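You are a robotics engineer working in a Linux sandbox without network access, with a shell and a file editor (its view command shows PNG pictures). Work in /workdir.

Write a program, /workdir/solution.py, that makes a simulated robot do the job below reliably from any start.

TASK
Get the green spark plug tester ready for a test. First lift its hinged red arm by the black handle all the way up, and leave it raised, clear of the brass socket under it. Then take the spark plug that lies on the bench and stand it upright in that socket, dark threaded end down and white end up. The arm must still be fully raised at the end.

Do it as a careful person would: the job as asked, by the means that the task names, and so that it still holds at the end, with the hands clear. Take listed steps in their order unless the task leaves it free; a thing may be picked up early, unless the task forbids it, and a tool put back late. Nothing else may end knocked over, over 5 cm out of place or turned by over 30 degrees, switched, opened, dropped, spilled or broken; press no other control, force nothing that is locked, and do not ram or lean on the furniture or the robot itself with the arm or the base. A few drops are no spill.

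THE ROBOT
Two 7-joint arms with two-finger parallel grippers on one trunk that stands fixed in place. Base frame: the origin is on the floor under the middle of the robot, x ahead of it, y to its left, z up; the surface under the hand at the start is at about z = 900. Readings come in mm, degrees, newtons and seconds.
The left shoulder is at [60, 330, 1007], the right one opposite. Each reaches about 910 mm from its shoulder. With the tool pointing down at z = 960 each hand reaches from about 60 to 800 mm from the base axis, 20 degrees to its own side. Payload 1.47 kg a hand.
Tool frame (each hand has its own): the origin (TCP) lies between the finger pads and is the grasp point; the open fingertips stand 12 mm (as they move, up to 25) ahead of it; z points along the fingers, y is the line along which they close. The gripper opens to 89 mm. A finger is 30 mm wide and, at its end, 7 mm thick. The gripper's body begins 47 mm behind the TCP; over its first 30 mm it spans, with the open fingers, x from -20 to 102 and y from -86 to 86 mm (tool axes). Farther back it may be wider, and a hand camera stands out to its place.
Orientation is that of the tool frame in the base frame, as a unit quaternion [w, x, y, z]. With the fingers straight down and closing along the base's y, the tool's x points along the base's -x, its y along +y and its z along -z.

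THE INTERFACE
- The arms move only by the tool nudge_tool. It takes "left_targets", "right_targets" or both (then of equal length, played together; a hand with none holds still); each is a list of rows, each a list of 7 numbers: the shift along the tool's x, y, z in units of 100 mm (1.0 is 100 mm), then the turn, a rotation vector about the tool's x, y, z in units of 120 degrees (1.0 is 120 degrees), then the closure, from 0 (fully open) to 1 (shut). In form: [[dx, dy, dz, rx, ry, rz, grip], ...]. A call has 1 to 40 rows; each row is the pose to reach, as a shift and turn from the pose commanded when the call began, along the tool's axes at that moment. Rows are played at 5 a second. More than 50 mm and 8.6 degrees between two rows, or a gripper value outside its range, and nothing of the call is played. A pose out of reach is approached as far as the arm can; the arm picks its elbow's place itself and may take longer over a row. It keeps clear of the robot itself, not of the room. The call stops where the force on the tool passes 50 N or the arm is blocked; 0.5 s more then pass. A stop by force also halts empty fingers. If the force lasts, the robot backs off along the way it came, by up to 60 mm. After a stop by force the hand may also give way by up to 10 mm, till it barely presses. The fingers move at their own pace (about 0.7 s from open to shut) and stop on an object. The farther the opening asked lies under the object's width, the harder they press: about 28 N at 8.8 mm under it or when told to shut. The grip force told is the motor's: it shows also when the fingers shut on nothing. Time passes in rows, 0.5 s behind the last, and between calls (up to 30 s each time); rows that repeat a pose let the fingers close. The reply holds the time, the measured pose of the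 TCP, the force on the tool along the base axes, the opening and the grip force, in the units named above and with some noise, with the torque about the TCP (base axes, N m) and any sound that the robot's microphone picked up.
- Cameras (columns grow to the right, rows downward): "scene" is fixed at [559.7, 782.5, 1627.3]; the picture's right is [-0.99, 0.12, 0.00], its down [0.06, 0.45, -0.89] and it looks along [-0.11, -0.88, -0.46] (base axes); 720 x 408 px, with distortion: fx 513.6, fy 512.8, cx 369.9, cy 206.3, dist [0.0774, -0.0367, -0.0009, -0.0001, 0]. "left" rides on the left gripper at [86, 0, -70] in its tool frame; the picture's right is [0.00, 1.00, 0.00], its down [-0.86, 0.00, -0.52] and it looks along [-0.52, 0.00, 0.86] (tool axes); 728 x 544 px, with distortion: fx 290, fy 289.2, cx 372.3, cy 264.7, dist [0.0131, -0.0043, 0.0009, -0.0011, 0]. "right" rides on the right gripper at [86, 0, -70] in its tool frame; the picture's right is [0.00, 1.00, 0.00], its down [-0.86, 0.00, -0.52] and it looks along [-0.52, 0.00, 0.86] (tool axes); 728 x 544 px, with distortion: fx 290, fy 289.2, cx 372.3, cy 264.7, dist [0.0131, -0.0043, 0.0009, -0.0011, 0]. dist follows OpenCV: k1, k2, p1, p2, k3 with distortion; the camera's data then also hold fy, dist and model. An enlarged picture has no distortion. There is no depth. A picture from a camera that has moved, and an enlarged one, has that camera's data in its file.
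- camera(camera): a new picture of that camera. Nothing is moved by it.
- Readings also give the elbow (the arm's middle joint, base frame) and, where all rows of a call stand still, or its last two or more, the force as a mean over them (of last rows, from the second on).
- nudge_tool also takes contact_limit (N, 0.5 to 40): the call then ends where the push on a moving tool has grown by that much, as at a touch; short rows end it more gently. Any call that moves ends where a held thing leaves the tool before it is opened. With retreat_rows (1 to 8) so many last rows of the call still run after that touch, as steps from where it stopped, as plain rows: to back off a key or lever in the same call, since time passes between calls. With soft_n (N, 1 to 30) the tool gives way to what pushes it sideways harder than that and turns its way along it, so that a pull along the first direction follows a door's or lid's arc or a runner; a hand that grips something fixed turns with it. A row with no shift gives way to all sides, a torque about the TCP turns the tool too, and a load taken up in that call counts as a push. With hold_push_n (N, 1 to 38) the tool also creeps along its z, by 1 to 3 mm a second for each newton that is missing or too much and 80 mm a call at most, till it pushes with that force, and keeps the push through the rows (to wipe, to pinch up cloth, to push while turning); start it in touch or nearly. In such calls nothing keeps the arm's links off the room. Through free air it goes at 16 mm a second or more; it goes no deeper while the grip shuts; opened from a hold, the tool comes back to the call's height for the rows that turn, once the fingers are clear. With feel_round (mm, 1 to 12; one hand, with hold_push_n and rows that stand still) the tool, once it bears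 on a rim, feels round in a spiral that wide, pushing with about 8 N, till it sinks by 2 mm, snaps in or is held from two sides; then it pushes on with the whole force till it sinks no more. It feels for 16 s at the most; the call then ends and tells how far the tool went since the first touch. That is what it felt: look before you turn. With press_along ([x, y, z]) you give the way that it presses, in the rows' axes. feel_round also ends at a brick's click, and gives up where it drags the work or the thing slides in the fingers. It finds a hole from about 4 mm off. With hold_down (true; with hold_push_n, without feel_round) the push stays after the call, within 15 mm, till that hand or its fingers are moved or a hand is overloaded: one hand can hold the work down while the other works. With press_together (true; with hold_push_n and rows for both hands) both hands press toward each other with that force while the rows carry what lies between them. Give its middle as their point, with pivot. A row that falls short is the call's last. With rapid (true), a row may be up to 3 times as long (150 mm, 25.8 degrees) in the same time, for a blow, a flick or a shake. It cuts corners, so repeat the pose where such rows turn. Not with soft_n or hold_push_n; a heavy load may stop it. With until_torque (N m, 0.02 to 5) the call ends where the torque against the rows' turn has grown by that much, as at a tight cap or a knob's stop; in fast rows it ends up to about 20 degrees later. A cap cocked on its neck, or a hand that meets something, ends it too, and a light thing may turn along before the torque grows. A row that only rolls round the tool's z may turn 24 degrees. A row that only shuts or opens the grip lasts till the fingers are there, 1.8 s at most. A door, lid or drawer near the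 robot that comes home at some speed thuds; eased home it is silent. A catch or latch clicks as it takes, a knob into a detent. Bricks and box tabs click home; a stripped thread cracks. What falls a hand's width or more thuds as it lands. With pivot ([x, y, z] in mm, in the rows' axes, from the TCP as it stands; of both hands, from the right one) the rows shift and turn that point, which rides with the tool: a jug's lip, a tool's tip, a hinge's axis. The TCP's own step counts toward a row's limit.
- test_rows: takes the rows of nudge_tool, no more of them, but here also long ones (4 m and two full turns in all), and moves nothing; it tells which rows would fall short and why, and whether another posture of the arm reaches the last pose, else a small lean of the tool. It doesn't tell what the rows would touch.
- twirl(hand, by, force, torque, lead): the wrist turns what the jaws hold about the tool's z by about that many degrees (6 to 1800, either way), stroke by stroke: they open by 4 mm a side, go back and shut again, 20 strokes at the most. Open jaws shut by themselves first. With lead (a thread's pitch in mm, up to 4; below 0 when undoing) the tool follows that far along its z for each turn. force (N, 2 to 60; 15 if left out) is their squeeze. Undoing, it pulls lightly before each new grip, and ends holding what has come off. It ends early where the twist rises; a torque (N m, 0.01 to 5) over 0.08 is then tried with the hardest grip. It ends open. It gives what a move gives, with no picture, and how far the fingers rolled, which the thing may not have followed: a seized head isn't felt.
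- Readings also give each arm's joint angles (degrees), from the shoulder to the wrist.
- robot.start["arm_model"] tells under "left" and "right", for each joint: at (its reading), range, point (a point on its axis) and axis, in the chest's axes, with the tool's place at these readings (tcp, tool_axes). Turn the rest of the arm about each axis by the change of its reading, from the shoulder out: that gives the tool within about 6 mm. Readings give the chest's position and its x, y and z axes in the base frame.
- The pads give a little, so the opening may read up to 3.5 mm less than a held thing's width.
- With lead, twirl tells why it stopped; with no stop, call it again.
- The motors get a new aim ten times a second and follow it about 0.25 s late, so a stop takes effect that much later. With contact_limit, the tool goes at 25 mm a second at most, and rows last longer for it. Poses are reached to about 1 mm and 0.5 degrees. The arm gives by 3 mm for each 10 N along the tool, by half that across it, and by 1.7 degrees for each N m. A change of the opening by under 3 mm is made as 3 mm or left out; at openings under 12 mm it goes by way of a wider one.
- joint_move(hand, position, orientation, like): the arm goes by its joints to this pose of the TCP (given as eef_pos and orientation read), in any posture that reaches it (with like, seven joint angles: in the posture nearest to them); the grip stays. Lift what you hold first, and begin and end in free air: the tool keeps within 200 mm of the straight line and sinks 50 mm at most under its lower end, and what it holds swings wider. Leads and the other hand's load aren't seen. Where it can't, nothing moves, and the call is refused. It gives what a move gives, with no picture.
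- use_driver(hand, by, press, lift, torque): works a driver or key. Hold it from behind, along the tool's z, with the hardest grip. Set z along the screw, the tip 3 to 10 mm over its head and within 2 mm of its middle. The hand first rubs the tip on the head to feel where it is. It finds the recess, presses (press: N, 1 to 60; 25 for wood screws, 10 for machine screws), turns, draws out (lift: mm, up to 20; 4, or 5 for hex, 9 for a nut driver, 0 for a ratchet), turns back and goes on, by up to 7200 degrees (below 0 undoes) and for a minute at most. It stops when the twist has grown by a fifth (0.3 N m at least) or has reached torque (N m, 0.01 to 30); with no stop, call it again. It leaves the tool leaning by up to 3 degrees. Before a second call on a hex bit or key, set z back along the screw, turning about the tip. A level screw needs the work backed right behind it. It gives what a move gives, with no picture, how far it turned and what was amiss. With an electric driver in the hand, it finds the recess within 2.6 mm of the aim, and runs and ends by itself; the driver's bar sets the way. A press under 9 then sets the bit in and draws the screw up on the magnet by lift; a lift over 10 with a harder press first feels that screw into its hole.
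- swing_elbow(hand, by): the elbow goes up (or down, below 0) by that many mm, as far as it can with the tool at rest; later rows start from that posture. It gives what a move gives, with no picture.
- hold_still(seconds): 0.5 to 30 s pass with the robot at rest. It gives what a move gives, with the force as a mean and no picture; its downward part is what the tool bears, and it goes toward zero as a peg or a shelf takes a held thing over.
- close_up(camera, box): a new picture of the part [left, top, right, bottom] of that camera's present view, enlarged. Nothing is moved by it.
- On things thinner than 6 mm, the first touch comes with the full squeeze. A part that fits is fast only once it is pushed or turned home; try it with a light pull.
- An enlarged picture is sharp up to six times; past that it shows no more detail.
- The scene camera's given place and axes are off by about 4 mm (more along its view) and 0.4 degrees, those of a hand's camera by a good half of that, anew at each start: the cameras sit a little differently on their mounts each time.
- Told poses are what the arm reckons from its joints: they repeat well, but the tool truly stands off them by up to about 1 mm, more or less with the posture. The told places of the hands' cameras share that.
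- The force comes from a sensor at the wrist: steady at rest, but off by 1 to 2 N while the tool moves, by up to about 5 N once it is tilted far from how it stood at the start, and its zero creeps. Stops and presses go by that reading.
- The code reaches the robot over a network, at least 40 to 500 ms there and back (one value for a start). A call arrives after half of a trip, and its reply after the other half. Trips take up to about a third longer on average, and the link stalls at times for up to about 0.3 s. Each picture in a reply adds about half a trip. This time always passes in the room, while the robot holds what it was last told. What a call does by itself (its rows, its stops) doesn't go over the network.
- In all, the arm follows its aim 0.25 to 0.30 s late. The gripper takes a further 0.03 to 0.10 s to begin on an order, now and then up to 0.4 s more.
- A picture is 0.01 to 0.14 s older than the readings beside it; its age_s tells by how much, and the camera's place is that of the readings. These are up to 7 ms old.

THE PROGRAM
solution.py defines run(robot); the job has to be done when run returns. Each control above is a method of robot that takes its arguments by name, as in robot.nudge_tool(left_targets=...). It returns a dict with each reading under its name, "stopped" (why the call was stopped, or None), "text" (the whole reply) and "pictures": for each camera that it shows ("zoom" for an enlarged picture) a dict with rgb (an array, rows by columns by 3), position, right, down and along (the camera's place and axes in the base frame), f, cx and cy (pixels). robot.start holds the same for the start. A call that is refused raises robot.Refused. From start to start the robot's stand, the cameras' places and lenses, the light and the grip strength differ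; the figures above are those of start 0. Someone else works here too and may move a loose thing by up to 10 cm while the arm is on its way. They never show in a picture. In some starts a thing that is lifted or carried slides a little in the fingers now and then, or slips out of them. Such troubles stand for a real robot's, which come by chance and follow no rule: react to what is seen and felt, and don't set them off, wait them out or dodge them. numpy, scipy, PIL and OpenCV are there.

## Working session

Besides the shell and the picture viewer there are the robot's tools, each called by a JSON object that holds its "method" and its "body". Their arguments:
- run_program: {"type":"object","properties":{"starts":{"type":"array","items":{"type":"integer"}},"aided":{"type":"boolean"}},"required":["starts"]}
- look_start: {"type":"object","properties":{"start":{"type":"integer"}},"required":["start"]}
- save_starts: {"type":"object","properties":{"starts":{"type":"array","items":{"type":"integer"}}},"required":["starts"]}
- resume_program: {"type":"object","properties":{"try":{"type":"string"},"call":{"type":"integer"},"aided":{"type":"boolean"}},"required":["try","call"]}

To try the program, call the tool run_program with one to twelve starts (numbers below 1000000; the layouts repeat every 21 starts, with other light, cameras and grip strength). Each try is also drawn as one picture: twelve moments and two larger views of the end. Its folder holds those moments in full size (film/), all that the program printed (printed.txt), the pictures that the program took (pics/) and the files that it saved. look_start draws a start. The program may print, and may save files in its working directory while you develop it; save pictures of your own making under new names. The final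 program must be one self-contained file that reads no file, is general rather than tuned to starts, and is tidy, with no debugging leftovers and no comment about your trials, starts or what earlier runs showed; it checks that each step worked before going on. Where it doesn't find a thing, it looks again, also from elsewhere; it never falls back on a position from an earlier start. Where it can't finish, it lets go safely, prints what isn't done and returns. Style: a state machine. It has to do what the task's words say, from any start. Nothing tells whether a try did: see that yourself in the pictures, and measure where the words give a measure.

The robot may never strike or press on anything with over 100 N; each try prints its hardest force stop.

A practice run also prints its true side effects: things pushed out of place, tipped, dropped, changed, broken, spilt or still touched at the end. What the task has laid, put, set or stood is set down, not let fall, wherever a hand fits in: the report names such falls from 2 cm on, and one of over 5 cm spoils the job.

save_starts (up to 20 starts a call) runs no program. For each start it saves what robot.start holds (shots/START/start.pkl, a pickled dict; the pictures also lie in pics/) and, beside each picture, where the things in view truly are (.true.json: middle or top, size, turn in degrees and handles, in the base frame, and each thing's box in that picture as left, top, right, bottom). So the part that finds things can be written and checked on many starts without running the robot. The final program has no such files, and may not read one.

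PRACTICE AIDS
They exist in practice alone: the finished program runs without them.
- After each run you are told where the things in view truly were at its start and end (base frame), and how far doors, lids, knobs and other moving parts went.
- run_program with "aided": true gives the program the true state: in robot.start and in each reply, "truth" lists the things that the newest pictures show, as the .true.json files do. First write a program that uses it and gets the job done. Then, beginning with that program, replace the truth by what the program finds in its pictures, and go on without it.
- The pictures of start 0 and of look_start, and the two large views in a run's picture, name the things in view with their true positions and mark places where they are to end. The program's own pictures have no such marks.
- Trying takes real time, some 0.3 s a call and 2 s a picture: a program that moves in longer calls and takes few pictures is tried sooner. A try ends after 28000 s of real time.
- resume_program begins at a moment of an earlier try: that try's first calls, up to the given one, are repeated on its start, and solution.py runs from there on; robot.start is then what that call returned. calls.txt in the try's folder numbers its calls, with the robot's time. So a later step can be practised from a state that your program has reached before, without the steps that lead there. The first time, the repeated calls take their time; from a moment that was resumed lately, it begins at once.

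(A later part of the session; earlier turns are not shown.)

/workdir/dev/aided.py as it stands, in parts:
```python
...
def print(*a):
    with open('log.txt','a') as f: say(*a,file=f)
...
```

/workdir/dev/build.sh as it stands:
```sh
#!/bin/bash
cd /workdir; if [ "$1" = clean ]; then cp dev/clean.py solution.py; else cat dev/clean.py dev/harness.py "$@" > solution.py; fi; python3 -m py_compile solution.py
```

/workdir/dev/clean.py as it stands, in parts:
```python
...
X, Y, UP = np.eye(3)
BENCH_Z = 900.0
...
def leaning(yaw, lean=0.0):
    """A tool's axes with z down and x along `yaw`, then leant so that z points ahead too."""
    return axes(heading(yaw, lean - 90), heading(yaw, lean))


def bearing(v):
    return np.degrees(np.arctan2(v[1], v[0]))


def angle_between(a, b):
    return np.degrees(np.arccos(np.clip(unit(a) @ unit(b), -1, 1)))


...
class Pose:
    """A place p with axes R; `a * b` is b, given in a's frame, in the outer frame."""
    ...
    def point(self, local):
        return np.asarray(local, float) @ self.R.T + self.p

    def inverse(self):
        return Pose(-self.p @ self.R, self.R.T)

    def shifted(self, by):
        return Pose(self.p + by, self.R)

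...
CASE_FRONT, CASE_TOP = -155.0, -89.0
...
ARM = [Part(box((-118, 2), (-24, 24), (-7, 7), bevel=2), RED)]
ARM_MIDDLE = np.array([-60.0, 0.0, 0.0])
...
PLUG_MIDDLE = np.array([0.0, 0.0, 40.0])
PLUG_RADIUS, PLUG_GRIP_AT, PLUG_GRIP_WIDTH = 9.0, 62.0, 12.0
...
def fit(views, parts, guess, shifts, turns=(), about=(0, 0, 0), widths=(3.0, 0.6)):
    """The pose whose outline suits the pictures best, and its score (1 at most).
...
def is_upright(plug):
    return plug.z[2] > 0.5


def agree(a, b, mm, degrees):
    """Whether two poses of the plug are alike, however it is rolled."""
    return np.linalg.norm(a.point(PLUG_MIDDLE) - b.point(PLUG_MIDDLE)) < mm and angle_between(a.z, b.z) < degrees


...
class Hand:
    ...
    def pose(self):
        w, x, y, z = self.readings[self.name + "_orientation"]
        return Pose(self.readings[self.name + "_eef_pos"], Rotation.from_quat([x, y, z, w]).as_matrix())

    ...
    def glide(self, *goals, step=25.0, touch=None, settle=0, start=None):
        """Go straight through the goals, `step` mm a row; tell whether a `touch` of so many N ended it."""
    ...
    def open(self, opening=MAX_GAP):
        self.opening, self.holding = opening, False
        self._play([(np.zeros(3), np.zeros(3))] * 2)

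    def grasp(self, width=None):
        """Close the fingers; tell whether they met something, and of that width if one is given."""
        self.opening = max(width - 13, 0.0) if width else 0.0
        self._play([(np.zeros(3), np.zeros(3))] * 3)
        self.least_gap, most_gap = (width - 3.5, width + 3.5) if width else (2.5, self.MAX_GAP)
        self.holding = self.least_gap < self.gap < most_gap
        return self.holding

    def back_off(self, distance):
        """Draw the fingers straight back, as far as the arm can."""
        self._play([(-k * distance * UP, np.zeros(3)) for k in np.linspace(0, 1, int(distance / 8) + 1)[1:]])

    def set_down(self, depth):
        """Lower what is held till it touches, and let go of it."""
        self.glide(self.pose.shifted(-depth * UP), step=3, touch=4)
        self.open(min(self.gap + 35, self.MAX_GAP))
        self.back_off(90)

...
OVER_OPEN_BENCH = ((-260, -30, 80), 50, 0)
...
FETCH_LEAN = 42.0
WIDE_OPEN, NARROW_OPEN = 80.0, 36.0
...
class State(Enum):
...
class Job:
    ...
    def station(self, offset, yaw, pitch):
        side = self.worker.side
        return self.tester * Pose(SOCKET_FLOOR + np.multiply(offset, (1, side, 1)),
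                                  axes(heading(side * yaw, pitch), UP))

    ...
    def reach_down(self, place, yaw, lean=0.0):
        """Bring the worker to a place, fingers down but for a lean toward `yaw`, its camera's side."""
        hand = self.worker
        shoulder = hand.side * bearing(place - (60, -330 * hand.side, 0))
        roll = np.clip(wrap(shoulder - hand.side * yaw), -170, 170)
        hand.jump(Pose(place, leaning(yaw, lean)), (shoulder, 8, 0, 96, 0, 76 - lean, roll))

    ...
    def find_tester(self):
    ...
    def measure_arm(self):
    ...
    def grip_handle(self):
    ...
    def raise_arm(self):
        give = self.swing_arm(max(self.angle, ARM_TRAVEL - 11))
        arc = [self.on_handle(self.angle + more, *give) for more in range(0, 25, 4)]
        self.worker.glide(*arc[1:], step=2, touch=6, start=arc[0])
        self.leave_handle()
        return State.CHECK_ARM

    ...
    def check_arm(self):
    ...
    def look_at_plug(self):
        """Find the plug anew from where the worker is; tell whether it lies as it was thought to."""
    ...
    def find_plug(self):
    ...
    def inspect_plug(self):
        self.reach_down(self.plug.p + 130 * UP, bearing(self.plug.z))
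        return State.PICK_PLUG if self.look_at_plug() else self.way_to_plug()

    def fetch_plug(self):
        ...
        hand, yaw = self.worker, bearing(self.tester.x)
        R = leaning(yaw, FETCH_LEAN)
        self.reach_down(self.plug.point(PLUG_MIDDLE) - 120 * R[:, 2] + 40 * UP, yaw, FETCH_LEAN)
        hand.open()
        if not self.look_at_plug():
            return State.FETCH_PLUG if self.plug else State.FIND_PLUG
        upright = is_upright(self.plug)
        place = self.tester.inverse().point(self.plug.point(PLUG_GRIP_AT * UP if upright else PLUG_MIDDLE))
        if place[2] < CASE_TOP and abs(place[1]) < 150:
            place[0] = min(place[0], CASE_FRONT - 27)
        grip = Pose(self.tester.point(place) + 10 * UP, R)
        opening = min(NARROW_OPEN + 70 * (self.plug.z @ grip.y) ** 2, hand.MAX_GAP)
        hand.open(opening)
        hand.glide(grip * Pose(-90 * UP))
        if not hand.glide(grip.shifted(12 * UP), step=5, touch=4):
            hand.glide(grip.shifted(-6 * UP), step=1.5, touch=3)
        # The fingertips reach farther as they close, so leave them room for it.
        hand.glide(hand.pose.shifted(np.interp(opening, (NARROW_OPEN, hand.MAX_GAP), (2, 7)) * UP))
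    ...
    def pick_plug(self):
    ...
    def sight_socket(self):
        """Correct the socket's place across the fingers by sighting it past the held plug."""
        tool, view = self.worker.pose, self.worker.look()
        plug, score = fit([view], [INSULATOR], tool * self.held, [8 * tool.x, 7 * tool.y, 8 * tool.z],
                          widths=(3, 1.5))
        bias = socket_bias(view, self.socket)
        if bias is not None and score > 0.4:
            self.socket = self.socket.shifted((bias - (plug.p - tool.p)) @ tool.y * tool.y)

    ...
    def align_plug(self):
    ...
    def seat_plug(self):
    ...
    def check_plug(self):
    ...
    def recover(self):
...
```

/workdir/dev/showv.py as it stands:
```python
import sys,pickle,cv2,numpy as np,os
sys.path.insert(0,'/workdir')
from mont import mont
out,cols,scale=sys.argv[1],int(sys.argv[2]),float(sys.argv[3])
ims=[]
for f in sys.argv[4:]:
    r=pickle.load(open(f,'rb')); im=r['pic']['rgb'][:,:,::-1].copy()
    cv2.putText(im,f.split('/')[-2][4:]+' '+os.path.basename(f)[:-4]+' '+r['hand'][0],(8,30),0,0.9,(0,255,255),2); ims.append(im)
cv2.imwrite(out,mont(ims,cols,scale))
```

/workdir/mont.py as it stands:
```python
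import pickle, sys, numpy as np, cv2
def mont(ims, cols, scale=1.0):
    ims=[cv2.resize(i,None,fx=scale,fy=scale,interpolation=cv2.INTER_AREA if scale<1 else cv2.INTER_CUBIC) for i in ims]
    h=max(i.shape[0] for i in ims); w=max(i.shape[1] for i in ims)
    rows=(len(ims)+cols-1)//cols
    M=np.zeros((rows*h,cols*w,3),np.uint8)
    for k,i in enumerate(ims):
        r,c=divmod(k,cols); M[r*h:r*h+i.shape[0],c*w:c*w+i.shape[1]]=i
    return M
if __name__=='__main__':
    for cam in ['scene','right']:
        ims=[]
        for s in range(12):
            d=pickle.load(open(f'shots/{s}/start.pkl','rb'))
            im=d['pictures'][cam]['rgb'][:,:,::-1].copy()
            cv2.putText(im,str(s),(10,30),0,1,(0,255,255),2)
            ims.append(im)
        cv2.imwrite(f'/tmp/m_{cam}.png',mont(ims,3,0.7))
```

```bash
cd /workdir; f() { sed -E 's/ \[-?[0-9]+(, -?[0-9]+){6}\]//; s/arm 95.0//; s/stopped in row ([0-9]+).*/STOP/' | grep -v "spot $" | cut -c1-140 | grep -v pic; }; awk '/STRESS top/{g=1} /^FETCH_PLUG/{f=g; n++; if(n>2)f=0; if(f)print; next} /^[A-Z]/{f=0} f{print}' runs/019_start4/log.txt | f | grep -v spot; echo; awk '/^CARRY_PLUG/{f=1} /^CHECK_PLUG/{f=0} f' runs/019_start0/log.txt | f | tail -32
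```

```text
FETCH_PLUG
 131.6   jump r [674.0, -51.7, 1156.7] F [-0.7, -0.9, -0.7] gap 88.8  plug [750.0, -48.0, 1029.0] -90.0 90  
 132.7   rows r [673.9, -51.6, 1156.4] F [-0.7, -1.2, -0.9] gap 88.8  plug [750.0, -48.0, 1029.0] -90.0 90  
 135.9   rows r [673.9, -51.5, 1156.4] F [-0.8, -1.3, -1.1] gap 37.2  plug [750.0, -48.0, 1029.0] -90.0 90  
 137.2   rows r [686.9, -44.0, 1104.9] F [-0.5, -0.8, -0.5] gap 37.2  plug [750.0, -48.0, 1029.0] -90.0 90  
 141.5   rows r [740.7, -43.7, 1055.2] F [-2.6, -2.6, -0.5] gap 37.2  plug [750.0, -48.0, 1029.0] -90.0 90  STOP
 142.4   rows r [740.8, -43.4, 1055.7] F [-2.4, -3.5, -3.2] gap 36.9  plug [750.0, -48.0, 1029.0] -90.0 90  
 144.1   rows r [742.1, -45.6, 1066.4] F [-1.4, -4.0, 6.5] gap 0.0  plug [751.0, -42.0, 1029.0] -90.0 92  
 146.4   rows r [742.0, -45.1, 1066.5] F [-0.9, -1.2, -1.3] gap 36.9  plug [750.0, -43.0, 1029.0] -87.0 90  
 149.3   rows r [680.1, -43.6, 1123.3] F [-0.9, -1.3, -1.0] gap 36.9  plug [750.0, -43.0, 1029.0] -87.0 90  
FETCH_PLUG
 163.6   jump r [673.9, -46.8, 1155.9] F [-0.9, -1.0, -1.1] gap 88.8  plug [750.0, -43.0, 1029.0] -87.0 90  
 164.8   rows r [673.7, -46.5, 1156.2] F [-1.0, -0.9, -0.8] gap 88.8  plug [750.0, -43.0, 1029.0] -87.0 90  
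 168.4   rows r [673.7, -46.5, 1156.2] F [-1.0, -0.9, -0.8] gap 36.0  plug [750.0, -43.0, 1029.0] -87.0 90  
 169.8   rows r [686.0, -37.4, 1105.9] F [-1.2, -1.4, -0.7] gap 36.0  plug [750.0, -43.0, 1029.0] -87.0 90  
 173.4   rows r [729.7, -38.1, 1064.0] F [-1.4, -2.0, -0.6] gap 36.0  plug [750.0, -43.0, 1029.0] -87.0 90  STOP
 174.4   rows r [729.7, -37.5, 1066.1] F [-1.1, -1.0, -1.1] gap 36.0  plug [750.0, -43.0, 1029.0] -87.0 90  
 176.1   rows r [729.7, -37.6, 1066.4] F [-0.9, -1.0, -0.7] gap 0.0  plug [751.0, -39.0, 1029.0] -92.0 90  
 177.7   rows r [729.7, -37.6, 1066.3] F [-0.7, -0.9, -0.9] gap 36.0  plug [751.0, -39.0, 1029.0] -92.0 90  
 180.6   rows r [669.3, -38.1, 1132.4] F [-0.8, -1.0, -1.0] gap 36.0  plug [751.0, -39.0, 1029.0] -92.0 90  

      fit 1 0.36 [ 605.8  132.9 1052.6] d [ 6.8 -6.8  6.1] turn [0. 0. 0.]
      fit 2 0.94 [ 725.3   -7.  1013.8] d [ 8.6 -6.5 -5.3] turn [0. 0. 0.]
 549.6   rows l [705.5, 11.9, 1136.8] F [-0.2, -0.2, -0.3] gap 11.6  plug [717.0, 0.0, 1118.0] -80.0 0  
ALIGN_PLUG
      fit 2 0.90 [ 717.4   -3.3 1020.8] d [ 0.6 -2.8  1.7] turn [0. 0. 0.]
      fit 3 0.47 [ 715.    -1.4 1077.2] d [-2.   2.4  0.7] turn [ 0.  -3.4 -0. ]
 550.8   rows l [704.8, 11.8, 1134.9] F [-0.1, -0.4, -0.4] gap 11.6  plug [717.0, 0.0, 1117.0] -80.0 3  
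      fit 2 0.90 [ 717.5   -3.1 1020.5] d [ 0.8 -2.5  1.5] turn [0. 0. 0.]
      fit 3 0.45 [ 716.7   -4.4 1076.5] d [ 0.3 -0.3  0.6] turn [ 0.   3.2 -0. ]
 552.0   rows l [707.5, 11.4, 1135.1] F [-0.3, -0.2, -0.8] gap 11.6  plug [719.0, 0.0, 1116.0] -80.0 0  
      fit 2 0.90 [ 717.5   -3.1 1020.5] d [ 0.7 -2.6  1.5] turn [0. 0. 0.]
      fit 3 0.47 [ 717.9   -2.5 1075.8] d [ 0.3 -0.4 -0.1] turn [ 0.   0.2 -0. ]
      held [-60.9   0.   14.7] tilt 0.0 socket [ 716.7   -0.5 1019.1]
SEAT_PLUG
 555.8   rows l [707.6, 9.9, 1094.0] F [0.4, -1.0, 0.8] gap 11.6  plug [719.0, -2.0, 1075.0] -79.0 0  STOP
 557.6   rows l [707.7, 10.8, 1135.5] F [0.0, -0.1, -0.6] gap 11.6  plug [719.0, -1.0, 1117.0] -80.0 0  
ALIGN_PLUG
      fit 2 0.90 [ 717.3   -3.3 1020.7] d [ 0.6 -2.8  1.6] turn [0. 0. 0.]
      fit 3 0.48 [ 717.2   -2.7 1075.9] d [-0.5  0.6 -0.4] turn [ 0.  -0.2 -0. ]
      held [-61.2   0.   14. ] tilt 0.2 socket [ 716.7   -0.5 1019.1]
SEAT_PLUG
 561.4   rows l [706.6, 9.9, 1093.7] F [0.4, -0.5, 0.3] gap 11.6  plug [718.0, -2.0, 1075.0] -80.0 0  STOP
 563.2   rows l [706.8, 9.7, 1135.4] F [-0.2, -0.2, -0.2] gap 11.6  plug [718.0, -2.0, 1117.0] -79.0 0  
ALIGN_PLUG
      fit 2 0.90 [ 717.6   -3.  1020.5] d [ 0.8 -2.5  1.4] turn [0. 0. 0.]
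      fit 3 0.47 [ 716.8   -3.9 1075.9] d [ 0.2 -0.2  0.3] turn [0.  0.1 0. ]
      held [-61.    0.   14.2] tilt 0.1 socket [ 716.7   -0.5 1019.1]
SEAT_PLUG
 566.9   rows l [709.2, 11.8, 1086.1] F [-0.1, -0.6, -0.3] gap 11.6  plug [721.0, 0.0, 1067.0] -80.0 0  
 570.0   rows l [709.3, 11.6, 1078.7] F [0.1, -0.7, 0.7] gap 11.6  plug [721.0, 0.0, 1060.0] -80.0 0  STOP
 571.4   rows l [709.3, 11.6, 1078.8] F [-0.2, -0.4, 0.2] gap 40.5  plug [721.0, 0.0, 1060.0] -80.0 0  
 573.0   rows l [683.1, 42.2, 1078.7] F [-0.5, -0.3, -0.2] gap 40.5  plug [721.0, 0.0, 1060.0] -80.0 0  
```

```bash
cd /workdir; python3 - <<'E'
s=open('dev/clean.py').read()
def rep(a,b):
    global s
    assert s.count(a)==1,(s.count(a),a)
    s=s.replace(a,b)
rep('''        if place[2] < CASE_TOP and abs(place[1]) < 150:
''','''        place[0] -= 24 * abs(self.plug.z @ self.tester.x)
        if place[2] < CASE_TOP and abs(place[1]) < 150:
''')
open('dev/clean.py','w').write(s)
E
grep -h -A2 "pic v.*\(left\|right\)" runs/01[6-9]*/log.txt | grep -B1 -A1 "fit 1 " | grep "fit 1" | awk '{print $3}' | sort | tr '\n' ' '; echo; for d in runs/01[26-9]*; do awk '/^CARRY_PLUG/{f=1;next} /^[A-Z]/{f=0} f&&/fit 1/{printf "%s ", $3}' $d/log.txt; done; python3 dev/showv.py /tmp/a.png 2 0.9 $(ls runs/019_start0/v*carry*.pkl) $(ls runs/019_start2/v*carry*.pkl | tail -1)
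```

```text
0.36 0.66 0.68 0.68 0.69 0.70 0.71 0.71 0.72 0.72 0.72 0.73 0.73 0.73 0.73 0.73 0.76 0.76 0.76 0.76 0.77 0.78 0.82 0.82 0.83 
0.83 0.78 0.76 0.82 0.77 0.73 0.36 0.82 
```

View /tmp/a.png

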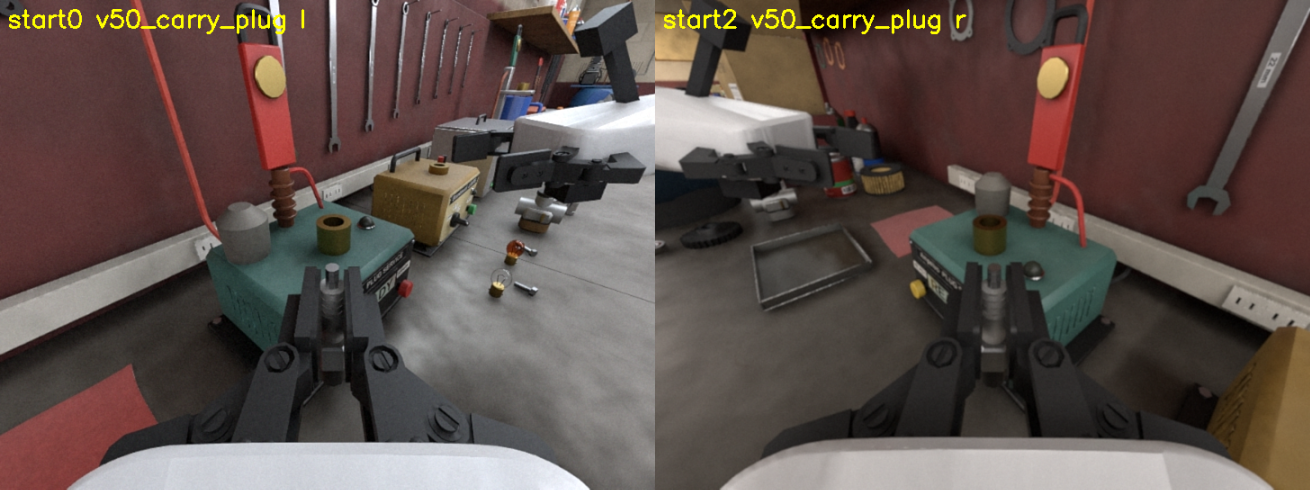

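```bash
cd /workdir; sed -i 's/if bias is not None and score > 0.4:/if bias is not None and score > 0.3:/' dev/clean.py; awk 'length>110{print FILENAME": "FNR": "length}' dev/clean.py; python3 -m pyflakes dev/clean.py 2>/dev/null || echo "no pyflakes"; sed -n '/^# ----.* the job/,$p' dev/clean.py
```

```text
dev/clean.py: 305: 113
dev/clean.py: 612: 112
no pyflakes
# ------------------------------------------------------------------- the job

# Joint angles near the wanted postures; they are the same for both arms.
HANDLE_POSTURE = (15, 10, 20, 110, -130, 55, 130)
SOCKET_POSTURE = (0, 10, 18, 108, 120, 45, -130)

# Where a right hand works and a left hand watches: the place from the socket's
# floor, then the yaw and pitch of the fingers.  They are mirrored for the left.
ARM_VIEWS = (((-200, -80, 179), 10, -8), ((-200, 50, 179), -5, -8))
CLEAR_OF_ARM = ((-220, -40, 200), 10, 0)
OVER_OPEN_BENCH = ((-260, -30, 80), 50, 0)
BEFORE_SOCKET = ((-129, -153, 90), 50, 0)
CLEAR_OF_PLUG = ((-96, -115, 100), 50, 0)
PARKED = ((-250, 300, 240), -40, 0)
WATCHING = (((-115, 96, 110), -40, -8), ((-135, 80, 100), -30, -5))

# From where a right hand looks for things: its place, and the yaw and lean of `reach_down`.
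SURVEYS = (((370, -50, 1240), 180, 0), ((590, -40, 1170), 0, 50), ((430, -260, 1220), 180, 0),
           ((330, -60, 1150), 90, 0))

# The room that a hand with its fingers down takes: round them, and toward its camera.
HAND_RADIUS, CAMERA_REACH = 63.0, 103.0
FETCH_LEAN = 42.0
WIDE_OPEN, NARROW_OPEN = 80.0, 36.0
HOVER = SOCKET_DEPTH + 20
MAX_VISITS = 10


class State(Enum):
    FIND_TESTER = auto()
    MEASURE_ARM = auto()
    GRIP_HANDLE = auto()
    RAISE_ARM = auto()
    CHECK_ARM = auto()
    FIND_PLUG = auto()
    INSPECT_PLUG = auto()
    FETCH_PLUG = auto()
    PICK_PLUG = auto()
    CARRY_PLUG = auto()
    ALIGN_PLUG = auto()
    SEAT_PLUG = auto()
    CHECK_PLUG = auto()
    RETAKE_PLUG = auto()
    PUT_BACK_PLUG = auto()
    RECOVER = auto()
    GIVE_UP = auto()
    DONE = auto()


class Job:
    """The state machine: each state is the method of its name and returns the next state."""

    def __init__(self, robot):
        self.robot = robot
        readings = dict(robot.start)
        self.hands = [Hand(robot, readings, name) for name in ("right", "left")]
        self.worker, self.watcher = self.hands
        self.visits = Counter()
        self.tester = self.socket = None
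        self.plug = None        # the plug's pose where it was last seen lying or standing
        self.held = None        # the plug's pose in the worker's frame
        self.picked_at = None   # the worker's pose when it took the plug up
        self.false_plugs = []
        self.angle = 0.0
        self.free_force = None  # what the worker's wrist reads beside the handle, touching nothing
        self.arm_raised = self.plug_stands = False

    def run(self):
        state = State.FIND_TESTER
        while state is not State.DONE:
            self.visits[state] += 1
            if self.visits[state] > MAX_VISITS:
                state = State.GIVE_UP
            try:
                state = getattr(self, state.name.lower())()
            except (Slipped, Blocked, self.robot.Refused) as trouble:
                print(f"{state.name}: {type(trouble).__name__.lower()} {trouble}")
                state = State.DONE if state is State.GIVE_UP else State.RECOVER
        self.report()

    def report(self):
        if not self.arm_raised:
            print("Not done: the tester's arm isn't known to be fully raised.")
        if not self.plug_stands:
            print("Not done: the spark plug isn't known to stand in the socket.")
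        if self.arm_raised and self.plug_stands:
            print("Done: the arm is fully raised and the spark plug stands in the socket.")

    # ---- places

    def work_near(self, place):
        """Let the hand on that side work and the other one watch."""
        self.worker, self.watcher = self.hands if place[1] < 150 else self.hands[::-1]

    def station(self, offset, yaw, pitch):
        side = self.worker.side
        return self.tester * Pose(SOCKET_FLOOR + np.multiply(offset, (1, side, 1)),
                                  axes(heading(side * yaw, pitch), UP))

    def park_watcher(self):
        parked = self.station(*PARKED)
        if not self.watcher.pose.close_to(parked, 20, 10):
            self.watcher.jump(parked, SOCKET_POSTURE)

    def reach_down(self, place, yaw, lean=0.0):
        """Bring the worker to a place, fingers down but for a lean toward `yaw`, its camera's side."""
        hand = self.worker
        shoulder = hand.side * bearing(place - (60, -330 * hand.side, 0))
        roll = np.clip(wrap(shoulder - hand.side * yaw), -170, 170)
        hand.jump(Pose(place, leaning(yaw, lean)), (shoulder, 8, 0, 96, 0, 76 - lean, roll))

    def survey(self, number):
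        place, yaw, lean = SURVEYS[number % len(SURVEYS)]
        self.reach_down(np.multiply(place, (1, self.worker.side, 1)), yaw * self.worker.side, lean)

    def on_handle(self, angle, outward=0.0, aside=0.0):
        """The worker's pose with the handle between its fingertips."""
        R = axes(heading(0, 5 + 7 * angle / ARM_TRAVEL), UP)
        handle = turn(Y * angle) @ (-HANDLE_RADIUS - outward, aside, 0)
        return self.tester * Pose(handle + R @ (4, 0, -19), R)

    def over_socket(self, height):
        """The worker's pose that has the held plug upright, its tip that high over the floor."""
        ahead = self.station(*BEFORE_SOCKET).z
        return Pose(self.socket.p + height * UP, axes(UP, -ahead)) * self.held.inverse()

    # ---- the tester's arm

    def find_tester(self):
        tries = self.visits[State.FIND_TESTER]
        if tries == 1:
            views = [View(picture) for picture in self.robot.start["pictures"].values()]
        else:
            self.survey(tries - 2)
            views = [self.worker.look(), self.watcher.look(), self.watcher.look("scene")]
        rough = spot_tester(views)
        if rough is None:
            return State.FIND_TESTER
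        self.tester, _ = fit(views, ARM, rough, [30 * X, 30 * Y, 10 * UP], [25 * UP], ARM_MIDDLE, (6, 1))
        self.work_near(self.tester.p)
        return State.MEASURE_ARM

    def measure_arm(self):
        hand, middle = self.worker, self.tester.point(ARM_MIDDLE)
        self.park_watcher()
        hand.jump(self.station(*ARM_VIEWS[0]), HANDLE_POSTURE)
        views = [hand.close_up(middle, 110)]
        hand.glide(self.station(*ARM_VIEWS[1]))
        views.append(hand.close_up(middle, 110))
        tester, score = fit(views, ARM, self.tester, [30 * X, 30 * Y, 20 * UP], [10 * UP], ARM_MIDDLE, (6, 0.6))
        if score < 0.45:
            return State.FIND_TESTER
        self.tester, self.socket, self.angle = tester, tester * Pose(SOCKET_FLOOR), 0.0
        return State.GRIP_HANDLE

    def grip_handle(self):
        hand, grip = self.worker, self.on_handle(self.angle)
        hand.open(WIDE_OPEN)
        hand.glide(grip * Pose((5, 0, -50)), settle=3)
        self.free_force = hand.force
        if not hand.glide(grip, step=5, touch=8) and hand.grasp(HANDLE_WIDTH):
            return State.RAISE_ARM
        self.leave_handle()
        return State.MEASURE_ARM if self.angle < 5 else State.CHECK_ARM

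    def swing_arm(self, goal):
        """Lead the handle along its arc, giving way to any pull; return the (outward, aside) given."""
        hand, free = self.worker, self.free_force
        give = np.zeros(2)
        last = self.on_handle(self.angle)
        count = int(abs(goal - self.angle) / 11) + 1
        for angle in np.linspace(self.angle, goal, count + 1):
            pull = (hand.force - free) @ swung(self.tester, self.angle).R
            give += np.clip((-pull[0] / 5, pull[1] / 7), -4, 4)
            pose = self.on_handle(angle, *give)
            hand.glide(self.on_handle((self.angle + angle) / 2, *give), pose, step=7, settle=2, start=last)
            self.angle, last = angle, pose
        return give

    def raise_arm(self):
        give = self.swing_arm(max(self.angle, ARM_TRAVEL - 11))
        arc = [self.on_handle(self.angle + more, *give) for more in range(0, 25, 4)]
        self.worker.glide(*arc[1:], step=2, touch=6, start=arc[0])
        self.leave_handle()
        return State.CHECK_ARM

    def leave_handle(self):
        self.worker.open(WIDE_OPEN)
        self.worker.back_off(60)
        self.worker.glide(self.station(*CLEAR_OF_ARM), step=20)

    def check_arm(self):
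        self.park_watcher()
        for hand in (self.watcher, self.worker):
            angle, score = arm_angle(hand.close_up(self.tester.point((-40, 0, 50)), 125), self.tester)
            if score > 0.5:
                break
        else:
            self.worker.jump(self.station(*ARM_VIEWS[self.visits[State.CHECK_ARM] % 2]), HANDLE_POSTURE)
            return State.CHECK_ARM
        self.angle, self.arm_raised = angle, angle > ARM_TRAVEL - 3
        if self.arm_raised:
            return State.DONE if self.plug_stands else State.FIND_PLUG
        self.work_near(self.tester.p)
        self.park_watcher()
        self.worker.jump(self.station(*CLEAR_OF_ARM), HANDLE_POSTURE)
        return State.GRIP_HANDLE

    # ---- the plug

    def sight_plug(self, low=(180, -560), high=(950, 560)):
        """The plug as the worker sees it on the bench or the tester, also when enlarged, or None."""
        view, case, found = self.worker.look(), self.tester.point(CASE), []
        for upright in (False, True) if self.picked_at else (False,):
            found += spot_plugs(view, (*low[:2], BENCH_Z), high, upright, hidden=case)
            found += spot_plugs(view, (*case.min(0)[:2], case[:, 2].max()), case.max(0), upright)
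        for score, rough in sorted(found, key=lambda item: -item[0])[:3]:
            if score < 0.7 or any(agree(rough, other, 15, 30) for other in self.false_plugs):
                continue
            middle, upright = rough.point(PLUG_MIDDLE), is_upright(rough)
            below = middle - UP * (PLUG_MIDDLE[2] if upright else PLUG_RADIUS)
            closer = spot_plugs(self.worker.close_up(middle, 70), below - (50, 50, 0), below + 50, upright)
            if closer and closer[0][0] > 0.8:
                return closer[0][1]
        return None

    def look_at_plug(self):
        """Find the plug anew from where the worker is; tell whether it lies as it was thought to."""
        expected, middle = self.plug, self.plug.point(PLUG_MIDDLE)
        self.plug = self.sight_plug(middle - 160, middle + 160)
        if self.plug is None:
            self.false_plugs.append(expected)
            return False
        return agree(self.plug, expected, 25, 20)

    def way_to_plug(self):
        """The next state for the plug as last seen: it must lie well clear of the tester to be picked."""
        if self.plug is None:
            return State.FIND_PLUG
        plug = self.tester.inverse() * self.plug
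        nearest = plug.point((0, 0, PLUG_GRIP_AT))[0] + max(HAND_RADIUS, CAMERA_REACH * plug.z[0])
        return State.FETCH_PLUG if nearest > CASE_FRONT - 20 or is_upright(plug) else State.INSPECT_PLUG

    def find_plug(self):
        self.park_watcher()
        for _ in self.hands:
            for number in range(len(SURVEYS)):
                self.survey(number)
                if self.worker.opening < WIDE_OPEN:
                    self.worker.open()
                self.plug = self.sight_plug()
                if self.plug:
                    self.work_near(self.plug.p)
                    self.park_watcher()
                    return self.way_to_plug()
            self.worker, self.watcher = self.watcher, self.worker
            self.park_watcher()
        self.false_plugs.clear()
        return State.CHECK_PLUG if self.picked_at else State.FIND_PLUG

    def inspect_plug(self):
        self.reach_down(self.plug.p + 130 * UP, bearing(self.plug.z))
        return State.PICK_PLUG if self.look_at_plug() else self.way_to_plug()

    def fetch_plug(self):
        """Take an ill-placed plug with the hand leaning, and lay it on the open bench."""
        hand, yaw = self.worker, bearing(self.tester.x)
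        R = leaning(yaw, FETCH_LEAN)
        self.reach_down(self.plug.point(PLUG_MIDDLE) - 120 * R[:, 2] + 40 * UP, yaw, FETCH_LEAN)
        hand.open()
        if not self.look_at_plug():
            return State.FETCH_PLUG if self.plug else State.FIND_PLUG
        upright = is_upright(self.plug)
        place = self.tester.inverse().point(self.plug.point(PLUG_GRIP_AT * UP if upright else PLUG_MIDDLE))
        place[0] -= 24 * abs(self.plug.z @ self.tester.x)
        if place[2] < CASE_TOP and abs(place[1]) < 150:
            place[0] = min(place[0], CASE_FRONT - 27)
        grip = Pose(self.tester.point(place) + 10 * UP, R)
        opening = min(NARROW_OPEN + 70 * (self.plug.z @ grip.y) ** 2, hand.MAX_GAP)
        hand.open(opening)
        hand.glide(grip * Pose(-90 * UP))
        if not hand.glide(grip.shifted(12 * UP), step=5, touch=4):
            hand.glide(grip.shifted(-6 * UP), step=1.5, touch=3)
        # The fingertips reach farther as they close, so leave them room for it.
        hand.glide(hand.pose.shifted(np.interp(opening, (NARROW_OPEN, hand.MAX_GAP), (2, 7)) * UP))
        if not hand.grasp() or hand.glide(hand.pose.shifted(40 * UP), step=4, touch=8):
            hand.open(opening)
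            hand.back_off(90)
            return State.FIND_PLUG
        raised = hand.pose * Pose(-50 * UP)
        x, y, _ = self.station(*OVER_OPEN_BENCH).p
        lowered = Pose((x, y, BENCH_Z + 75), leaning(yaw) if upright else R)
        hand.glide(raised, Pose((x, y, raised.p[2]), R), lowered, step=15)
        hand.set_down(65)
        return State.FIND_PLUG

    def pick_plug(self):
        hand = self.worker
        grip = Pose(self.plug.point((0, 0, PLUG_GRIP_AT)), leaning(bearing(self.plug.z)))
        hand.open(NARROW_OPEN)
        hand.glide(grip.shifted(125 * UP))
        if not hand.glide(grip.shifted(24 * UP), step=5, touch=5):
            hand.glide(grip.shifted(6 * UP), step=2, touch=4)
        reach = hand.pose.p[2] + 1.5 - grip.p[2]
        hand.glide(grip.shifted(reach * UP))
        plug, score = track_plug(hand.look(), self.plug)
        unmoved = score > 0.4 and agree(plug, self.plug, 8, 11)
        if unmoved and reach < 22 and hand.grasp(PLUG_GRIP_WIDTH):
            self.picked_at = hand.pose
            self.held = Pose((-PLUG_GRIP_AT, 0, reach), axes(X, -UP))
            return State.CARRY_PLUG
        hand.open(NARROW_OPEN)
        hand.back_off(max(120 - reach, 8))
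        return State.FETCH_PLUG if unmoved and reach >= 22 else State.INSPECT_PLUG

    def carry_plug(self):
        """Turn the plug upright over the open bench and bring it over the socket."""
        hand = self.worker
        hand.glide(hand.pose.shifted(100 * UP), step=20)
        while hand.wrist_roll > 20:
            hand.glide(hand.pose * Pose(R=turn(-60 * hand.side * UP)))
        hand.jump(self.station(*OVER_OPEN_BENCH), SOCKET_POSTURE)
        self.watcher.glide(self.station(*WATCHING[0]))
        hand.glide(self.station(*BEFORE_SOCKET))
        self.sight_socket()
        hover = self.over_socket(HOVER)
        hand.glide(hover * Pose(-80 * UP), hover, step=20)
        return State.ALIGN_PLUG

    def sight_socket(self):
        """Correct the socket's place across the fingers by sighting it past the held plug."""
        tool, view = self.worker.pose, self.worker.look()
        plug, score = fit([view], [INSULATOR], tool * self.held, [8 * tool.x, 7 * tool.y, 8 * tool.z],
                          widths=(3, 1.5))
        bias = socket_bias(view, self.socket)
        if bias is not None and score > 0.3:
            self.socket = self.socket.shifted((bias - (plug.p - tool.p)) @ tool.y * tool.y)

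    def measure_held(self):
        """Find from the side how the plug sits in the fingers; tell whether it was seen."""
        view = self.watcher.close_up(self.socket.p + 70 * UP, 85)
        tool, bias = self.worker.pose, socket_bias(view, self.socket)
        if bias is None:
            return False
        plug, score = fit([view], [THREAD, HEXAGON, TERMINAL], (tool * self.held).shifted(bias),
                          [14 * tool.x, 10 * tool.z], [25 * tool.y], (0, 0, PLUG_GRIP_AT))
        if score > 0.36:
            self.held = tool.inverse() * plug.shifted(-bias)
        return score > 0.36

    def align_plug(self):
        hand, misses = self.worker, 0
        for _ in range(5):
            if not self.measure_held():
                misses += 1
                if misses == len(WATCHING):
                    break
                self.watcher.glide(self.station(*WATCHING[misses]))
                continue
            hover = self.over_socket(HOVER)
            if hand.pose.close_to(hover, 5, 3):
                return State.SEAT_PLUG
            hand.glide(hover, step=8)
        return State.PUT_BACK_PLUG

    def seat_plug(self):
        hand, tries = self.worker, self.visits[State.SEAT_PLUG]
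        aside = hand.pose.y * (0, 1.5, -1.5, 0, 3, -3)[(tries - 1) % 6]
        path = [self.over_socket(height).shifted(aside) for height in (HOVER - 10, 6, -6)]
        if not hand.glide(*path[:2], step=4, touch=4):
            hand.glide(path[2], step=1, touch=3)
        if (hand.pose * self.held).p[2] > self.socket.p[2] + 5:
            hand.glide(hand.pose.shifted(5 * UP), self.over_socket(HOVER), step=8)
            return State.ALIGN_PLUG
        hand.open(40)
        hand.back_off(40)
        return State.CHECK_PLUG

    def check_plug(self):
        if self.worker.pose.z[2] < -0.5:
            self.worker.jump(self.station(*BEFORE_SOCKET), SOCKET_POSTURE)
        self.worker.glide(self.station(*CLEAR_OF_PLUG))
        self.worker.open()
        self.watcher.glide(self.station(*WATCHING[(self.visits[State.CHECK_PLUG] - 1) % 2]))
        seen = [standing_plug(hand.close_up(self.socket.p + 50 * UP, 65), self.socket) for hand in self.hands]
        if None in seen:
            return State.CHECK_PLUG if any(seen) else State.FIND_PLUG
        axis = unit(seen[0].z + seen[1].z - UP)
        tip = (seen[0].p + seen[1].p - self.socket.p) * (1, 1, 0) + (seen[0].p + seen[1].p) * (0, 0, 0.5)
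        self.plug = Pose(tip, axes(axis, X))
        self.plug_stands = angle_between(axis, UP) < 5 and tip[2] < self.socket.p[2] + 5
        return State.CHECK_ARM if self.plug_stands else State.RETAKE_PLUG

    def retake_plug(self):
        """Take a plug that leans or sits high in the socket by its white end and lift it out."""
        hand, R = self.worker, self.station(*BEFORE_SOCKET).R
        self.held = Pose((-PLUG_GRIP_AT, 0, 15), axes(X, -UP))
        grip = Pose(self.plug.point((0, 0, PLUG_GRIP_AT)) - 15 * R[:, 2], R)
        hand.open(40)
        hand.glide(grip * Pose(-45 * UP))
        if hand.glide(grip, step=5, touch=4) or not hand.grasp(PLUG_GRIP_WIDTH):
            hand.open(40)
            hand.back_off(40)
            return State.CHECK_PLUG
        hand.glide(hand.pose.shifted(40 * UP), self.over_socket(HOVER), step=5)
        return State.ALIGN_PLUG

    def put_back_plug(self):
        """Lay the held plug down where it was taken from."""
        hand, place = self.worker, self.picked_at
        if hand.pose.z[2] > -0.5:
            hand.glide(hand.pose.shifted(max(self.socket.p[2] + 115 - hand.pose.p[2], 0) * UP), step=10)
            hand.glide(self.station(*BEFORE_SOCKET), self.station(*OVER_OPEN_BENCH))
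            self.park_watcher()
        self.reach_down(place.p + 110 * UP, bearing(place.x))
        hand.set_down(118)
        return State.FIND_PLUG

    # ---- when something goes wrong

    def let_go(self):
        """Put down what the worker holds and draw the hand back."""
        hand = self.worker
        if not hand.holding:
            hand.back_off(60)
        elif not self.arm_raised:
            self.swing_arm(0)
            self.leave_handle()
        elif self.picked_at and self.visits[State.RECOVER] < MAX_VISITS // 2:
            self.put_back_plug()
        else:
            hand.set_down(hand.pose.p[2] - BENCH_Z - 10)

    def recover(self):
        hand = self.worker
        at_socket = self.arm_raised and np.linalg.norm(hand.pose.p - self.socket.p) < 140 and not hand.holding
        self.let_go()
        if self.socket is None:
            return State.FIND_TESTER
        if not self.arm_raised or self.plug_stands:
            return State.CHECK_ARM
        return State.CHECK_PLUG if at_socket and hand.pose.z[2] > -0.5 else State.FIND_PLUG

    def give_up(self):
        self.let_go()
        return State.DONE


def run(robot):
    Job(robot).run()
```

```bash
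cd /workdir; python3 - <<'E'
s=open('dev/clean.py').read()
def rep(a,b):
    global s
    assert s.count(a)==1,(s.count(a),a)
    s=s.replace(a,b)
def doc(name,text):
    rep(f"    def {name}:\n", f'    def {name}:\n        """{text}"""\n')
rep('''    return np.linalg.norm(a.point(PLUG_MIDDLE) - b.point(PLUG_MIDDLE)) < mm and angle_between(a.z, b.z) < degrees
''','''    apart = np.linalg.norm(a.point(PLUG_MIDDLE) - b.point(PLUG_MIDDLE))
    return apart < mm and angle_between(a.z, b.z) < degrees
''')
rep('''        tester, score = fit(views, ARM, self.tester, [30 * X, 30 * Y, 20 * UP], [10 * UP], ARM_MIDDLE, (6, 0.6))
''','''        tester, score = fit(views, ARM, self.tester, [30 * X, 30 * Y, 20 * UP], [10 * UP],
                            ARM_MIDDLE, (6, 0.6))
''')
a=s.index("    def fetch_plug(self"); b=s.index("    def pick_plug(self")
s=s[:a]+'''    def fetch_point(self):
        """Where to take an ill-placed plug: toward its top or near end, and clear of the case's front."""
        along = PLUG_GRIP_AT * UP if is_upright(self.plug) else PLUG_MIDDLE
        place = (self.tester.inverse() * self.plug).point(along)
        place[0] -= 24 * abs(self.plug.z @ self.tester.x)
        if place[2] < CASE_TOP and abs(place[1]) < 150:
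            place[0] = min(place[0], CASE_FRONT - 27)
        return self.tester.point(place)

    def fetch_plug(self):
        """Take an ill-placed plug with the hand leaning, and lay it on the open bench."""
        hand, yaw = self.worker, bearing(self.tester.x)
        R = leaning(yaw, FETCH_LEAN)
        self.reach_down(self.plug.point(PLUG_MIDDLE) - 120 * R[:, 2] + 40 * UP, yaw, FETCH_LEAN)
        hand.open()
        if not self.look_at_plug():
            return State.FETCH_PLUG if self.plug else State.FIND_PLUG
        grip = Pose(self.fetch_point() + 10 * UP, R)
        opening = min(NARROW_OPEN + 70 * (self.plug.z @ grip.y) ** 2, hand.MAX_GAP)
        hand.open(opening)
        hand.glide(grip * Pose(-90 * UP))
        if not hand.glide(grip.shifted(12 * UP), step=5, touch=4):
            hand.glide(grip.shifted(-6 * UP), step=1.5, touch=3)
        # The fingertips reach farther as they close, so leave them room for it.
        hand.glide(hand.pose.shifted(np.interp(opening, (NARROW_OPEN, hand.MAX_GAP), (2, 7)) * UP))
        if not hand.grasp() or hand.glide(hand.pose.shifted(40 * UP), step=4, touch=8):
            hand.open(opening)
            hand.back_off(90)
            return State.FIND_PLUG
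        raised = hand.pose * Pose(-50 * UP)
        x, y, _ = self.station(*OVER_OPEN_BENCH).p
        lowered = Pose((x, y, BENCH_Z + 75), leaning(yaw) if is_upright(self.plug) else R)
        hand.glide(raised, Pose((x, y, raised.p[2]), R), lowered, step=15)
        hand.set_down(65)
        return State.FIND_PLUG

'''+s[b:]
rep('''"""The next state for the plug as last seen: it must lie well clear of the tester to be picked."""''',
    '''"""The next state: only a plug that lies well clear of the tester is picked from above."""''')
doc("find_tester(self)","Find the tester roughly: in the first pictures, else from ever new places.")
doc("measure_arm(self)","Fix the tester's frame from two near views of its lowered arm.")
doc("grip_handle(self)","Pinch the black handle from its two sides.")
doc("raise_arm(self)","Swing the arm up, feel for its stop and let go.")
doc("check_arm(self)","Measure the arm's angle in a picture, and go back to the handle if it isn't fully up.")
doc("find_plug(self)","Look for the plug from several places, with one hand and then with the other.")
doc("inspect_plug(self)","Measure the plug from close above.")
doc("pick_plug(self)","Go down to the bench, see that the plug is still there and take it by its white end.")
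doc("align_plug(self)","Correct the hand until the watcher sees the plug upright over the hole.")
doc("seat_plug(self)","Lower the plug by feel, and let go only once it is on the socket's floor.")
doc("check_plug(self)","Draw back and see from two sides whether the plug stands upright, all the way in.")
doc("recover(self)","Free the hand, then take up the job again at the first step that isn't done.")
doc("station(self, offset, yaw, pitch)","A hand's pose by the tester, mirrored when the left hand works.")
open('dev/clean.py','w').write(s)
E
awk 'length>110{print FILENAME": "FNR": "length}' dev/clean.py; python3 - <<'E'
import re
s=open('/workdir/dev/clean.py').read()
for w in set(re.findall(r'\b[A-Z][A-Z_]{2,}\b',s))|set(re.findall(r'def (\w+)',s)):
    if len(re.findall(r'\b'+w+r'\b',s))<2 and w.upper() not in s: print('unused',w)
    elif w.isupper() and len(re.findall(r'\b'+w+r'\b',s))<2: print('once',w)
E
dev/build.sh clean; wc -l solution.py
```

```text
once CC_STAT_AREA
once INTER_LINEAR
once MORPH_OPEN
unused __mul__
once BORDER_REPLICATE
once MORPH_TOPHAT
931 solution.py
```

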